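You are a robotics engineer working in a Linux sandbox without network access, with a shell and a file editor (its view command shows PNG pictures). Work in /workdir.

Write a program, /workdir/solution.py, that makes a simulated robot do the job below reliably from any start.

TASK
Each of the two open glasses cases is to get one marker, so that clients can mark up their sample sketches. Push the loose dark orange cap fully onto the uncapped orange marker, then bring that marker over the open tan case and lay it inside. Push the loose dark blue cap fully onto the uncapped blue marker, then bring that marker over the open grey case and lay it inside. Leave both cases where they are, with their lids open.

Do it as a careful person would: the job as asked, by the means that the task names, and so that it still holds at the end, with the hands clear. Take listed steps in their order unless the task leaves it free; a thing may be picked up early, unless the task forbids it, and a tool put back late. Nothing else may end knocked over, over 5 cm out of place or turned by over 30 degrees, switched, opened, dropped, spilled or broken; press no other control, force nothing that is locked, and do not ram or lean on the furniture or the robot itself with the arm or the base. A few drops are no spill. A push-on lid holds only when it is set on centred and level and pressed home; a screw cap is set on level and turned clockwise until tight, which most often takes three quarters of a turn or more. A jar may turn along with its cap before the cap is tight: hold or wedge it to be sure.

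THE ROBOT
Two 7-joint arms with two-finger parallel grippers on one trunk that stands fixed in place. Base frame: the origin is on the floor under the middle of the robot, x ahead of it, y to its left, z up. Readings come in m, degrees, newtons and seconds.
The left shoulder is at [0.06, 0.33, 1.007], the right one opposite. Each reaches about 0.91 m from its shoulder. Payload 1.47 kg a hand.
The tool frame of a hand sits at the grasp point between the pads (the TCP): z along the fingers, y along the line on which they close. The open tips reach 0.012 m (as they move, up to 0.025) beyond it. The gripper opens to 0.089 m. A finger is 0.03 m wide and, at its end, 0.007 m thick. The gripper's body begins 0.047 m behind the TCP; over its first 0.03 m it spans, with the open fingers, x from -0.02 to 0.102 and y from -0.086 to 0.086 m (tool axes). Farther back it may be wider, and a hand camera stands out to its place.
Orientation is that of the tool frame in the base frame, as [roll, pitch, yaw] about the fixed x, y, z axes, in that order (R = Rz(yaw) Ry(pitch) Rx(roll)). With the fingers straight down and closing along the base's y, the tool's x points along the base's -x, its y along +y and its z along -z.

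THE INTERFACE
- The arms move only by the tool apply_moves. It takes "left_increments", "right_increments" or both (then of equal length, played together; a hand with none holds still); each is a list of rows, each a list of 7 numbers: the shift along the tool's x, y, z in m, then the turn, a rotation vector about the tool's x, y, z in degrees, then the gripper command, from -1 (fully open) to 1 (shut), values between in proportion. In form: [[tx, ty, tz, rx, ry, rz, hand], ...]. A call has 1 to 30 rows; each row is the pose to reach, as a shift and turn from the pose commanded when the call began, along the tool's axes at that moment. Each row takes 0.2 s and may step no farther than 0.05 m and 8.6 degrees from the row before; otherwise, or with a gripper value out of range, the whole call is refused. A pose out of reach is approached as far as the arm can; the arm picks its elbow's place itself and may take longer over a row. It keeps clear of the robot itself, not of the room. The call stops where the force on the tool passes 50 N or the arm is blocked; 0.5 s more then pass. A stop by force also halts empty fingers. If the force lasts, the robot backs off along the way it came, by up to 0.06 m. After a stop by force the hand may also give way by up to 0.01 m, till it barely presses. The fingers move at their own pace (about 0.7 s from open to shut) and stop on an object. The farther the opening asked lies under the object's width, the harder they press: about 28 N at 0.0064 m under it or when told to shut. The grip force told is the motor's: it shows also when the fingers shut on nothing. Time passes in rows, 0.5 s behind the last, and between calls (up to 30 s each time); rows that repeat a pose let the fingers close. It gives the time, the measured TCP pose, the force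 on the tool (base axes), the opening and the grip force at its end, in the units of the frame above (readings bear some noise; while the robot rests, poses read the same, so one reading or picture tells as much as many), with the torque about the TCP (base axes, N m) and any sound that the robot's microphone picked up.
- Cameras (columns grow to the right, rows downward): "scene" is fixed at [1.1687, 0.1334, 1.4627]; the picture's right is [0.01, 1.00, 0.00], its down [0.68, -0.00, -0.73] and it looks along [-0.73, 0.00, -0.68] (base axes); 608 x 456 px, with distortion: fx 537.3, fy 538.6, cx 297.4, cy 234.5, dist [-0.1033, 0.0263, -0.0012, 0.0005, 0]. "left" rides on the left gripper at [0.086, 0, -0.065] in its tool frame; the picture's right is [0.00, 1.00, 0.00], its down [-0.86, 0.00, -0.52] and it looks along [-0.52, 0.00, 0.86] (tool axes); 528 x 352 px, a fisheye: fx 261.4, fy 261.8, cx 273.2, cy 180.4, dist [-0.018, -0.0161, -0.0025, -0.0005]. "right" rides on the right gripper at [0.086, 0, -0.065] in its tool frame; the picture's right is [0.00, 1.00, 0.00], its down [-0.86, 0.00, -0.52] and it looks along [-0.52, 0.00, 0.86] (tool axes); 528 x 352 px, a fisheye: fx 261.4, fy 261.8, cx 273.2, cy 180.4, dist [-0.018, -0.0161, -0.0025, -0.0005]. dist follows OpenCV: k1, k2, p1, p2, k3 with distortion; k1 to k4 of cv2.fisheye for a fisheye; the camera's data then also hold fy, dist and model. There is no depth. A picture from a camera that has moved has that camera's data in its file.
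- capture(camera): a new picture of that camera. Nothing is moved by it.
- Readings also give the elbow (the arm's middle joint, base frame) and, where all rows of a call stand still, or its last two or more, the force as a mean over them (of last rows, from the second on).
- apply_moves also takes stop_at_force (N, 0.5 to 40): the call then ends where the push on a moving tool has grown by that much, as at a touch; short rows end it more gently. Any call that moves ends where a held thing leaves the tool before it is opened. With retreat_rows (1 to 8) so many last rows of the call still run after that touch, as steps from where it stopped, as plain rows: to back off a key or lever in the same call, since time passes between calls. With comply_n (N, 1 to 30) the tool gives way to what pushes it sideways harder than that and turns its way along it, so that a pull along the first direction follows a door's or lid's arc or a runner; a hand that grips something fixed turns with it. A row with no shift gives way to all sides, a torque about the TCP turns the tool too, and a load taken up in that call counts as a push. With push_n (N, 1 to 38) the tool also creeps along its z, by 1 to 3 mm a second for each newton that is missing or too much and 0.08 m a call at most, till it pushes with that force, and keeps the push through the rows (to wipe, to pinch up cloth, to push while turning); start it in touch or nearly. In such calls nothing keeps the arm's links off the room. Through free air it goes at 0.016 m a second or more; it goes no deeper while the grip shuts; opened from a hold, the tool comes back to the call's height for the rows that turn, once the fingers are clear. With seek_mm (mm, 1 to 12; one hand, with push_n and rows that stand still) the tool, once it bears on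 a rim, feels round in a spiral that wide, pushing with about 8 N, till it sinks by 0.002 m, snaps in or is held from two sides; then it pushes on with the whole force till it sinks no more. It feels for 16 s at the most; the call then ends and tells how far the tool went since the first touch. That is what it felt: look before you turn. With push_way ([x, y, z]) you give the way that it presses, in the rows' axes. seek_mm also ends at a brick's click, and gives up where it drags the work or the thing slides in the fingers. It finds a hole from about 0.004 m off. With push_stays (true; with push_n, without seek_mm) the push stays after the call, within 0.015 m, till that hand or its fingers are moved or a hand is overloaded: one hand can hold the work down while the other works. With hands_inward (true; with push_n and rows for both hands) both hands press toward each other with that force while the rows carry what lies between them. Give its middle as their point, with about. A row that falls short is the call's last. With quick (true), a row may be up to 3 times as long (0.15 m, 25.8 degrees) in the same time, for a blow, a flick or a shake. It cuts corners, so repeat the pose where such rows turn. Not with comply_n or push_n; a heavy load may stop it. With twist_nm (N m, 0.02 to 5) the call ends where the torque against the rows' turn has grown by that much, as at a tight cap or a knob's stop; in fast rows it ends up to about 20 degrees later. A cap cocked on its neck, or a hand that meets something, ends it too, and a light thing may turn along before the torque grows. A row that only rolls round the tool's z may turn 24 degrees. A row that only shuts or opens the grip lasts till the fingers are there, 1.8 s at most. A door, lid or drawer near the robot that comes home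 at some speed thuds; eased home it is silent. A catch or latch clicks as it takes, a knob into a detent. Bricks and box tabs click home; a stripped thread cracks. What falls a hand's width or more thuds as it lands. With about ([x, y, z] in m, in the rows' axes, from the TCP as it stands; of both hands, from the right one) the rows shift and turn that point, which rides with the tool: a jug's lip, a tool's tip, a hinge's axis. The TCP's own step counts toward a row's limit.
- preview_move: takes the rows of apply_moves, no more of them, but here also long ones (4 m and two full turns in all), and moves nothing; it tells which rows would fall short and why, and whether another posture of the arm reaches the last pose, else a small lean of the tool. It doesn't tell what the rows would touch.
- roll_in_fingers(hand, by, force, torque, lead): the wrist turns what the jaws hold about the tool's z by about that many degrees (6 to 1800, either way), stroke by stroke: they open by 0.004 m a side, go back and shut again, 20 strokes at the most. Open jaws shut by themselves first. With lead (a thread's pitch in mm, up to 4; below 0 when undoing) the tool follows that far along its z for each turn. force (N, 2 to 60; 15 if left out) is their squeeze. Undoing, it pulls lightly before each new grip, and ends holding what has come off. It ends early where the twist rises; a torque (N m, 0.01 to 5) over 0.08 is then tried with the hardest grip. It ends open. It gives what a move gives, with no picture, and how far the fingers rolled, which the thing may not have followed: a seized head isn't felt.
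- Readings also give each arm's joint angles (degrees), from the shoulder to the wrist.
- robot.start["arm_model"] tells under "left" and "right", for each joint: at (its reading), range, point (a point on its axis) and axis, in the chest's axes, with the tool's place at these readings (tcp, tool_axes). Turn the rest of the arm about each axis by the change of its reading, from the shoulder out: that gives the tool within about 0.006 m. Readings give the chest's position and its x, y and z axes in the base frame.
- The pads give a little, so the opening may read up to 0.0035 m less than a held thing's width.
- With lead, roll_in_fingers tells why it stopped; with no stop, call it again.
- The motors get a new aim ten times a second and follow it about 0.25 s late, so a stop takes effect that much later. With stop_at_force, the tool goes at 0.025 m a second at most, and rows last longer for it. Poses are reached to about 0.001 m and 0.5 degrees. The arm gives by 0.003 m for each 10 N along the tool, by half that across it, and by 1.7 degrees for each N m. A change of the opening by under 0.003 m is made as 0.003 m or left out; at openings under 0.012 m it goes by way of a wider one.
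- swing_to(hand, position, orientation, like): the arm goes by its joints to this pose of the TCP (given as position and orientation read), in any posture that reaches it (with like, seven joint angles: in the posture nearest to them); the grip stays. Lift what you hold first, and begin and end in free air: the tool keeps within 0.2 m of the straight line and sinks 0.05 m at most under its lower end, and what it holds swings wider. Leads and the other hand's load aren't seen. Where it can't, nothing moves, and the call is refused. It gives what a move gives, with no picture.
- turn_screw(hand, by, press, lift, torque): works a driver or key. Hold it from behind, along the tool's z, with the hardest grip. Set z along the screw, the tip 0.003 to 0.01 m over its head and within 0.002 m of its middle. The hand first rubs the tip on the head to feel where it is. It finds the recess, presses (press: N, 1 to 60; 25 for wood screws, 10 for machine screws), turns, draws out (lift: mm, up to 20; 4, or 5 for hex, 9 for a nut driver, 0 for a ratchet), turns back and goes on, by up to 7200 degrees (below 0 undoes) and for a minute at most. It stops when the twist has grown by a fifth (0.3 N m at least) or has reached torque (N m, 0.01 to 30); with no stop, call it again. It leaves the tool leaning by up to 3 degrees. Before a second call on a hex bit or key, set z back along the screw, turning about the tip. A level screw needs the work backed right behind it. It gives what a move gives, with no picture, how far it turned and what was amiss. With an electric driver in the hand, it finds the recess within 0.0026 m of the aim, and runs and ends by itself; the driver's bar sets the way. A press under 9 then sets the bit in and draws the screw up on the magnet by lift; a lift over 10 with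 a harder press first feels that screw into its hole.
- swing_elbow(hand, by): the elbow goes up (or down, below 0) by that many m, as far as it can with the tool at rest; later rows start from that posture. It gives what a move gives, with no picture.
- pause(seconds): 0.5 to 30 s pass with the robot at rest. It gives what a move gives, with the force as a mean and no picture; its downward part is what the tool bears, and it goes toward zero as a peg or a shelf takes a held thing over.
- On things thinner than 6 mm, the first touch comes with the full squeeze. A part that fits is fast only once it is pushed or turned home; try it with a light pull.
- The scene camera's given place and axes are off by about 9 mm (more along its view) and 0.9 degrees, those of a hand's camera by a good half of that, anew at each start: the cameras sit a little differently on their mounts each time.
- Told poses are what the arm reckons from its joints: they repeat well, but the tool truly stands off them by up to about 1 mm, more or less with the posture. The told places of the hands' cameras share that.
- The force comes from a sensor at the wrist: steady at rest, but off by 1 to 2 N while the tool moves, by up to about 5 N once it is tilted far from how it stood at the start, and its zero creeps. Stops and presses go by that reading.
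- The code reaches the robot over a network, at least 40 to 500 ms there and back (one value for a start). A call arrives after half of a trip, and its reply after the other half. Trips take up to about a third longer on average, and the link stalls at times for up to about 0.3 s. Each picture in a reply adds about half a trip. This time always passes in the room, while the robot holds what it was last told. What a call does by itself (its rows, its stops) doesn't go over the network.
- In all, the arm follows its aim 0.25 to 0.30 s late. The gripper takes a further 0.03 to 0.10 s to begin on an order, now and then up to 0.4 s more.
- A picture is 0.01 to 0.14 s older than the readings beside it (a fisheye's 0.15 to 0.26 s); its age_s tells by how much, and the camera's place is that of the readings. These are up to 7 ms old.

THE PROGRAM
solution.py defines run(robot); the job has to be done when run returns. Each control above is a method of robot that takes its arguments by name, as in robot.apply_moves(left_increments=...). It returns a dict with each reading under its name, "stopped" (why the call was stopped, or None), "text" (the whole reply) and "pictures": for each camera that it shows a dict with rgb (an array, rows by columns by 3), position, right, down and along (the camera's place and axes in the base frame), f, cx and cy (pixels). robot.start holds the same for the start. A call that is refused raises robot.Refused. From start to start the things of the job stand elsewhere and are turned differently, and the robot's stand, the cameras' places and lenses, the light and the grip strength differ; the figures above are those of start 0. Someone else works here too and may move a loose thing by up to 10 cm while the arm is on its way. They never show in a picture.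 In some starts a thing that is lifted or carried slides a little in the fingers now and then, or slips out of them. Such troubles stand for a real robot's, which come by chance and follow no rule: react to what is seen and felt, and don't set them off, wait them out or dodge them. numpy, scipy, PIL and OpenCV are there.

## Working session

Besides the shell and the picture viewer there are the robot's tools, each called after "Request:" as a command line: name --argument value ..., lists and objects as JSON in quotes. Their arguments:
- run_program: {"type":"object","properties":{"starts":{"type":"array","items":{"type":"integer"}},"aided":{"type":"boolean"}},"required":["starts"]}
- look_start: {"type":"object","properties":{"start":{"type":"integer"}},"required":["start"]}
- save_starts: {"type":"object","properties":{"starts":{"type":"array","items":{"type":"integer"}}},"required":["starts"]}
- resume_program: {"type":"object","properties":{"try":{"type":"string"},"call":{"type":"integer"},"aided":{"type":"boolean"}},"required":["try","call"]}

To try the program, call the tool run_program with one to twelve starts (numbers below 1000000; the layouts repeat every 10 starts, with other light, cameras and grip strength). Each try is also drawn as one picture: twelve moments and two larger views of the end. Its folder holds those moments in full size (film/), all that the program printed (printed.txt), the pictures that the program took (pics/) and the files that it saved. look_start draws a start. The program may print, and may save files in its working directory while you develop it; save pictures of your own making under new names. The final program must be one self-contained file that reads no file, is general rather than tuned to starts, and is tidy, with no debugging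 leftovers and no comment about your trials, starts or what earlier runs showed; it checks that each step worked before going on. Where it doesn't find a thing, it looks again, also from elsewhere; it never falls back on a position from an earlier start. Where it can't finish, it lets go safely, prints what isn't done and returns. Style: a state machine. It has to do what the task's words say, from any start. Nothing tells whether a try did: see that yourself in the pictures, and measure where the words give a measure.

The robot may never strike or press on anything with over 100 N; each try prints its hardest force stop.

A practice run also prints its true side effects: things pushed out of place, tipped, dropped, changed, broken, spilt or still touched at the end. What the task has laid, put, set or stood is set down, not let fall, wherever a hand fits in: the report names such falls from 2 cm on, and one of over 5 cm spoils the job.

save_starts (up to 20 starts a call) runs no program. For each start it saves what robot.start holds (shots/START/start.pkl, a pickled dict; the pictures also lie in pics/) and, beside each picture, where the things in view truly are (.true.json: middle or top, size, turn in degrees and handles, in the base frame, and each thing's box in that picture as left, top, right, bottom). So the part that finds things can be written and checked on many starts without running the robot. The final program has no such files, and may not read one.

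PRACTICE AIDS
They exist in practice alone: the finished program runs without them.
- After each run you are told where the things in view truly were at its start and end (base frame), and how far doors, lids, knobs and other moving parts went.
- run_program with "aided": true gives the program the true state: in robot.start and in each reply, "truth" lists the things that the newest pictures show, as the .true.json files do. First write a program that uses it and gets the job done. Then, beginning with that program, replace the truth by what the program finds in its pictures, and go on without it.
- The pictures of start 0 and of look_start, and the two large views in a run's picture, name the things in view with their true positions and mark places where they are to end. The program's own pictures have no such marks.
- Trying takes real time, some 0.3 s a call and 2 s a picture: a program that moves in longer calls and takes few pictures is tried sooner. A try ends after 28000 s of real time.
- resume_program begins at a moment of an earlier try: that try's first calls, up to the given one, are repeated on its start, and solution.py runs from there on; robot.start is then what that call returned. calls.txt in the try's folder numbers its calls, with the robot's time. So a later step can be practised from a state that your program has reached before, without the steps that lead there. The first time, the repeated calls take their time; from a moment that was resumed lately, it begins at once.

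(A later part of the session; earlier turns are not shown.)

```bash
cd /workdir && cat src/00_head.py src/30_arms.py; ls runs | tail -25; cat build.sh; cat dev/pv.py
```

```text
"""Cap the orange and the blue marker and lay each one in its glasses case.

A state machine. The hand cameras calibrate themselves on the table's grain, find
the things by colour and fit their outlines. A marker is laid across the table, its
cap is tipped over, lined up with the nib and slid on, and the two shut hands squeeze
the pair till the cap snaps home. Then the marker is tilted into its case. Every
state checks its result, and the next one is picked from what is seen and felt.
"""

import itertools
from collections import Counter
from copy import copy
from dataclasses import dataclass, replace
from functools import lru_cache

import cv2
import numpy as np
from scipy.spatial.transform import Rotation

JOBS = (("orange", "tan"), ("blue", "grey"))

# The table's height is taken as built unless the cameras find it off by more than this.
TABLE_HEIGHT, TABLE_DOUBT = 0.75, 0.003

# The part of the table that is searched, and the size of a cell in maps of it.
MAP_LOW, MAP_HIGH, MAP_STEP = np.array([0.25, -0.60]), np.array([0.88, 0.60]), 0.003

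# Pictures are scaled so that the table's wood has this colour.
WOOD = np.array([154.0, 91.0, 39.0])
PAINTS = ("orange", "dark orange", "blue", "dark blue", "white", "lining")

# How the inside of an edge differs from its outside; PLAIN edges have like colours on both sides.
REDDER, COOLER, LIGHTER, PLAIN = range(4)

# Edges are sought in brightness and, weighted more, in two colour differences.
TONE_AXES = np.array([[0.33, 0.33, 0.33], [1.0, -1.0, 0.0], [0.0, 0.8, -0.8]], np.float32).T
EDGE_CONTRAST, FIT_STIFFNESS = 0.5, 1.8

# Things are fitted up to this far from a camera; only from close by does a marker's width tell its height.
SIGHT, CLOSE_BY = 0.42, 0.21

# Blur makes a marker look this many pixels wider on either side.
BLOOM = 0.7

# How far a fit may move a thing (along, aside, degrees), and what its share of matching edges means.
FOLLOW_LEEWAY = (0.005, 0.004, 6)
SEARCH_LEEWAY = {"case": (0.014, 0.010, 7), "marker": (0.022, 0.005, 4), "cap": (0.006, 0.005, 14)}
ABSENT, LIKELY, FOUND, SURE = 0.35, 0.45, 0.58, 0.72

# Sizes in metres. Profiles are (distance along the axis, radius).
RADIUS = 0.0076
MARKER_LENGTH, SHOULDER, CAP_LENGTH = 0.150, 0.119, 0.039
BAND = (0.0355, 0.050)
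BARREL = ((0.0, 0.0064), (BAND[0], RADIUS), (SHOULDER, RADIUS))
NIB = ((SHOULDER, 0.0052), (0.136, 0.0052), (0.142, 0.0028), (MARKER_LENGTH, 0.0014))
CAP = ((0.0, RADIUS), (CAP_LENGTH, 0.0062))
LENGTH = {"marker": MARKER_LENGTH, "cap": CAP_LENGTH, "capped": SHOULDER + CAP_LENGTH}

# The stretch of a part's axis that nothing else can share, and rough heights of the ends of a propped marker.
CORE = {"marker": (0.01, 0.11), "cap": (0.033, 0.04), "capped": (0.01, 0.149)}
PROPS = ((0.0, 0.022), (0.022, 0.0), (0.02, 0.02))

# The cases' half sizes, heights and open lids.
CASE_INNER, CASE_OUTER = (0.080, 0.035), (0.0835, 0.0385)
CASE_FLOOR, CASE_RIM, CASE_CORNER = 0.002, 0.022, 0.012
LID_ANGLE, LID_DEPTH = 100.0, 0.022

# The gripper, with a point inside an open finger and those of its edges that the hand camera sees.
FULL_OPENING, FINGER_HALF, FINGER_THICK = 0.0887, 0.015, 0.007
FINGER_CORE = (0.0, 0.048, -0.01)
FINGER_EDGES = (((0.0140, 0.0470, 0.0113), (0.0143, 0.0499, 0.0115)),
                ((0.0100, 0.0451, 0.0117), (-0.0120, 0.0451, 0.0117)),
                ((-0.0148, 0.0449, 0.0090), (-0.0148, 0.0448, -0.0220)),
                ((0.0153, 0.0518, 0.0100), (0.0153, 0.0518, -0.0020)))

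# The arm's links and limits.
UPPER_ARM, FOREARM, FOREARM_SKEW, WRIST_BACK, WRIST_ASIDE = 0.298, 0.351, 0.222, 0.247, 0.076
MAX_STRETCH, MAX_WRIST_ROLL, LEAST_WRIST_FOLD = 0.635, 150.0, 14.0

# The opening that lets a part go, the least one that holds a part, and how far a marker may sink when let go.
RELEASE_OPENING, LEAST_GRIP, MOST_FALL = 0.026, 0.009, 0.006

# The cap is held this far from its mouth, is set down this far before the nib, and slides on to these depths.
CAP_GRIP, LINE_UP_GAP = 0.024, 0.008
ENTRY_DEPTH, CATCH_DEPTH, LOOSE_DEPTH = 0.007, 0.012, 0.0295

# The shut hands start this far from the marker's ends; the cost of each turn of a hand to it.
PUSH_GAP, MOST_PUSH = 0.004, 40.0
PUSH_SPINS = {180: 0.0, 0: 0.5, 90: 1.0, -90: 1.0}

# Poses of the left hand for the first look (x, y, z, yaw, pitch); the right one mirrors them.
SURVEY_POSES = ((0.56, 0.22, 0.97, -90, 0), (0.53, 0.21, 1.00, -10, 28), (0.60, 0.14, 0.92, 10, 0))

# Offsets of the cap (aside, up) to try in turn, should its rim catch on the neck.
PROBES = ((0.0, 0.0), (0.0008, 0.0004), (-0.0008, 0.0004), (0.0, 0.001))

# How often a state may be entered for one marker.
VISITS = {"decide": 160, "search": 16, "take": 36, "shove": 5, "set_down": 26,
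          "slip_on": 10, "press_home": 10, "lay": 10, "review": 4}

# With every so many setbacks the marker is taken to another place for capping.
SETBACKS_IN_PLACE = 4


# ---------------------------------------------------------------- arms

class Arms:
    """The robot's controls in terms of absolute tool poses."""

    def __init__(self, robot):
        self.robot = robot
        self.reading = robot.start
        self.opening = {hand: robot.start[hand + "_width"] for hand in HANDS}
        self.shoulder, self.roll_sign = {}, {}
        chest = np.array(robot.start["chest position"])
        for hand in HANDS:
            model = robot.start["arm_model"][hand]
            self.shoulder[hand] = chest + model["point"][1]
            self.roll_sign[hand] = -np.sign(np.dot(model["axis"][6], model["tool_axes"][2]))

    def tool(self, hand):
        axes = Rotation.from_euler("xyz", self.reading[hand + "_orientation"], degrees=True)
        return pose(self.reading[hand + "_position"], axes.as_matrix())

    def width(self, hand):
        return self.reading[hand + "_width"]

    def force(self, hand):
        return np.array(self.reading[hand + "_wrist_force"])

    def posture(self, hand, tool):
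        """With the elbow up: the shoulder's distance from the wrist, and the wrist's three angles."""
        z = tool[:3, 2]
        flange = tool[:3, 3] - WRIST_BACK * z - self.shoulder[hand]
        forearm = unit(flange)
        for _ in range(3):
            wrist = flange - WRIST_ASIDE * unit(forearm - z * (forearm @ z))
            stretch = np.linalg.norm(wrist)
            bend = np.arccos(np.clip((stretch ** 2 + FOREARM ** 2 - UPPER_ARM ** 2) / (2 * stretch * FOREARM), -1, 1))
            dip = bend + FOREARM_SKEW - np.arcsin(wrist[2] / stretch)
            ahead = heading(bearing(wrist))
            forearm = ahead * np.cos(dip) - UP * np.sin(dip)
        side, hinge = cross(UP, ahead), cross(forearm, z)
        return (stretch, np.degrees(np.arctan2(hinge @ cross(forearm, side), hinge @ side)),
                angle_between(forearm, z), np.degrees(np.arctan2(hinge @ tool[:3, 0], -hinge @ tool[:3, 1])))

    def wrist_roll(self, hand, tool):
        return self.posture(hand, tool)[3]

    def line(self, hand, start, end, step=0.03, roll_now=None):
        """Poses from start to end, eased, yawing the way that the last joint allows."""
        lean0, yaw0 = lean_and_yaw(start[:3, :3])
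        lean1, yaw1 = lean_and_yaw(end[:3, :3])
        roll0 = self.wrist_roll(hand, start)
        if roll_now is not None:
            roll0 = roll_now + wrap(roll0 - roll_now)
        spin = wrap(yaw1 - yaw0)
        if abs(spin) > 20:
            spin += 360 * round((self.wrist_roll(hand, end) - roll0 - spin) / 360)
        shift = end[:3, 3] - start[:3, 3]
        degrees = abs(spin) + np.linalg.norm(lean1 - lean0)
        count = int(max(np.linalg.norm(shift) / step, degrees / 6.2)) + 1
        poses = []
        for k in range(1, count + 1):
            t = k / count - 0.3 * np.sin(2 * np.pi * k / count) / (2 * np.pi)
            axes = turn(lean0 + t * (lean1 - lean0)) @ hand_axes(yaw0 + t * spin)
            poses.append(pose(start[:3, 3] + t * shift, axes))
        return poses

    def path(self, hand, targets, step=0.03):
        """Poses from where the hand is through the targets."""
        here, poses = self.tool(hand), []
        roll_now = self.roll_sign[hand] * self.reading[hand + "_joint angles"][6]
        for target in targets:
            poses += self.line(hand, here, target, step, roll_now)
            here, roll_now = target, None
        return poses

    def rows(self, hand, poses):
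        base = inverse(self.tool(hand))
        grip = float(np.clip(1 - 2 * self.opening[hand] / FULL_OPENING, -1, 1))
        rows, last = [], np.zeros(3)
        for step in (base @ p for p in poses):
            short = turn_vector(step[:3, :3])
            last = min((short, short - 360 * unit(short)), key=lambda v: np.linalg.norm(v - last))
            rows.append([*map(float, step[:3, 3]), *map(float, last), grip])
        return rows

    def play(self, paths, rest=2, **options):
        """Run the hands along their poses; False if a call was stopped."""
        count = max(len(p) for p in paths.values()) + rest
        paths = {hand: p + p[-1:] * (count - len(p)) for hand, p in paths.items()}
        size = int(np.ceil(count / np.ceil(count / 21)))
        for first in range(0, count, size):
            rows = {hand + "_increments": self.rows(hand, p[first:first + size])
                    for hand, p in paths.items()}
            self.reading = self.robot.apply_moves(**rows, **options)
            if self.reading["stopped"]:
                return False
        return True

    def move(self, hand, *targets, step=0.03, **options):
        return self.play({hand: self.path(hand, targets, step)}, **options)

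    def nudge(self, hand, shift, step=0.005, **options):
        return self.move(hand, shifted(self.tool(hand), shift), step=step, **options)

    def nudge_all(self, shifts, step):
        """Shift several hands together, each by its own vector."""
        self.play({hand: self.path(hand, [shifted(self.tool(hand), shift)], step) for hand, shift in shifts.items()})

    def trim(self, hand, target):
        """Take out what is left of the error at a pose just reached."""
        for _ in range(2):
            error = inverse(target) @ self.tool(hand)
            if np.linalg.norm(error[:3, 3]) < 0.0005 and np.linalg.norm(turn_vector(error[:3, :3])) < 0.35:
                break
            self.move(hand, target, step=0.005)

    def set_opening(self, hand, opening):
        self.opening[hand] = opening
        self.play({hand: [self.tool(hand)]}, rest=3)

    def raise_elbow(self, hand):
        """Undo the elbow's drift to the side; the tool stays where it is."""
        if abs(self.reading[hand + "_joint angles"][2]) > 40:
            try:
                self.reading = self.robot.swing_elbow(hand=hand, by=0.2)
            except self.robot.Refused:
                pass

    def rest(self, seconds=0.5):
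        self.reading = self.robot.pause(seconds=seconds)

    def can_reach(self, hand, poses):
        """Ask the robot whether the hand can follow these poses from where it is."""
        stride = int(np.ceil(len(poses) / 30))
        rows = self.rows(hand, poses[::-stride][::-1])
        try:
            reply = self.robot.preview_move(**{hand + "_increments": rows})
        except self.robot.Refused:
            return False
        return "would fall short" not in reply["text"]

    def picture(self, camera):
        return self.robot.capture(camera=camera)["pictures"][camera]
020_start100
020_start101
020_start102
020_start103
020_start104
020_start105
020_start106
020_start107
020_start108
020_start109
021_start102
021_start104
022_start60
022_start63
022_start65
023_start210
023_start211
023_start212
023_start213
023_start214
023_start215
023_start216
023_start217
023_start218
023_start219
#!/bin/bash
cd /workdir
case $1 in
 stub) cat src/[0-4]*.py dev/stub_eyes.py src/[67]*.py dev/spy.py > solution.py;;
 drop) cat src/*.py dev/spy.py dev/inject.py > solution.py;;
 force) cat src/*.py dev/spy.py dev/force.py > solution.py;;
 spy) cat src/*.py dev/spy.py > solution.py;;
 *) cat src/*.py > solution.py;;
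esac
python3 -c "import ast;ast.parse(open('solution.py').read())"
import sys,glob,cv2,numpy as np
ims=[]
for a in sys.argv[2:]:
    r,idx=a.split(':'); d=glob.glob('/workdir/runs/*'+r)[-1]
    for i in idx.split(','):
        f=sorted(glob.glob(d+'/pics/%03d_*.png'%int(i)))[0]; im=cv2.imread(f); cv2.putText(im,r+' '+f.split('/')[-1],(5,15),0,0.45,(0,255,0)); ims.append(im)
n=int(sys.argv[1])
while len(ims)%n: ims.append(ims[0]*0)
cv2.imwrite('/workdir/dev/a.png',np.vstack([np.hstack(ims[i:i+n]) for i in range(0,len(ims),n)]))
```

```bash
cd /workdir && ls runs/023_start212 && cat runs/023_start212/printed.txt && sed -n 186,204p runs/023_start212/calls.txt | cut -c1-260 && ls runs/023_start212/pics | grep png | sed -n 38,60p && python3 dev/pv.py 3 023_start212:223,226,234; for d in runs/023_start21*; do echo $d; cat $d/printed.txt; done
```

```text
calls.txt
film
film.png
pics
printed.txt
solution.py
The blue cap slipped out of the left hand.
Not done: the blue marker does not lie capped in the grey case.
186 334.1 s apply_moves
187 337.2 s apply_moves
188 338.4 s apply_moves
189 339.6 s apply_moves
190 339.8 s capture
191 342.5 s apply_moves
192 344.5 s apply_moves
193 344.6 s capture
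194 344.8 s preview_move
195 347.3 s apply_moves
196 349.9 s pause
197 350.0 s preview_move
198 354.8 s apply_moves
199 356.8 s apply_moves
200 356.9 s capture
201 357.4 s preview_move
202 359.2 s apply_moves
203 359.3 s capture
204 359.6 s preview_move
171_left.png
176_left.png
183_left.png
191_right.png
195_right.png
199_right.png
205_right.png
210_right.png
218_left.png
223_left.png
226_left.png
234_left.png
237_left.png
240_left.png
243_left.png
250_right.png
255_left.png
258_right.png
261_left.png
265_left.png
270_right.png
275_left.png
278_right.png
runs/023_start210
Both markers are capped and lie in their cases.
runs/023_start211
Both markers are capped and lie in their cases.
runs/023_start212
The blue cap slipped out of the left hand.
Not done: the blue marker does not lie capped in the grey case.
runs/023_start213
Both markers are capped and lie in their cases.
runs/023_start214
The orange cap slipped out of the right hand.
Both markers are capped and lie in their cases.
runs/023_start215
Both markers are capped and lie in their cases.
runs/023_start216
The orange marker slipped out of the left hand.
Both markers are capped and lie in their cases.
runs/023_start217
Both markers are capped and lie in their cases.
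runs/023_start218
Both markers are capped and lie in their cases.
runs/023_start219
Both markers are capped and lie in their cases.
```

View /workdir/dev/a.png

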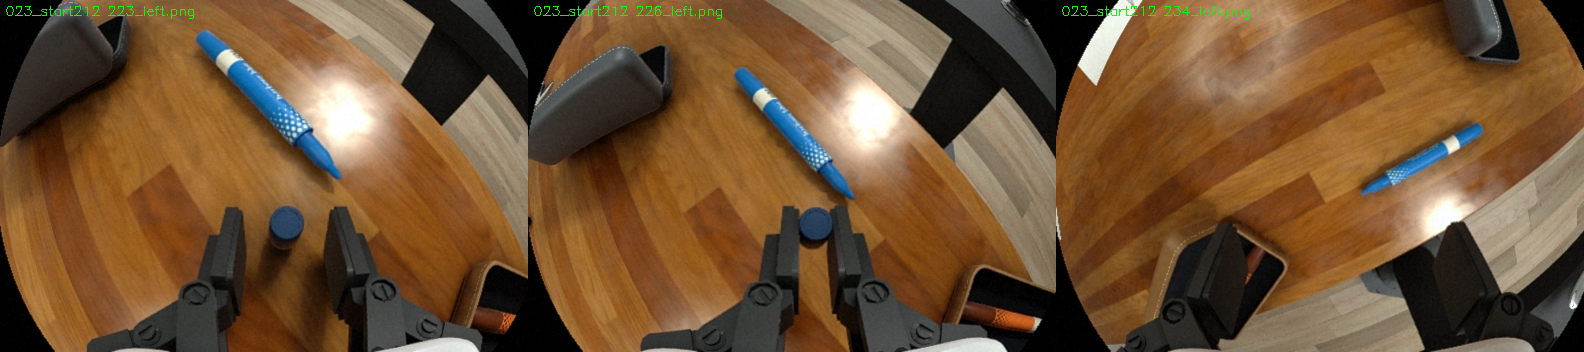

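```bash
cd /workdir && for d in runs/023_start21*; do cmp solution.py $d/solution.py && echo "$d same"; done; python3 -c "import ast;ast.parse(open('solution.py').read());print('parses')"; echo '--- imports'; grep -nE '^\s*(import|from) ' solution.py; echo '--- file access / aids / leftovers'; grep -nEi '\bopen\(|pickle|imwrite|imread|np\.(save|load)|truth|true\.json|debug|spy|TODO|start ?[0-9]+|earlier run' solution.py; echo '--- prints'; grep -n 'print(' solution.py
```

```text
runs/023_start210 same
runs/023_start211 same
runs/023_start212 same
runs/023_start213 same
runs/023_start214 same
runs/023_start215 same
runs/023_start216 same
runs/023_start217 same
runs/023_start218 same
runs/023_start219 same
parses
--- imports
10:import itertools
11:from collections import Counter
12:from copy import copy
13:from dataclasses import dataclass, replace
14:from functools import lru_cache
16:import cv2
17:import numpy as np
18:from scipy.spatial.transform import Rotation
--- file access / aids / leftovers
--- prints
1682:            print(f"The step {state.__name__} broke off: {error!r}")
1743:            print(f"The {' '.join(World.key(part))} slipped out of the {hand} hand.")
1792:                print(f"The {hand} hand missed the {' '.join(key)}.")
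2131:                print(f"Not done: the {colour} marker does not lie capped in the {case} case.")
2133:            print("Both markers are capped and lie in their cases.")
```

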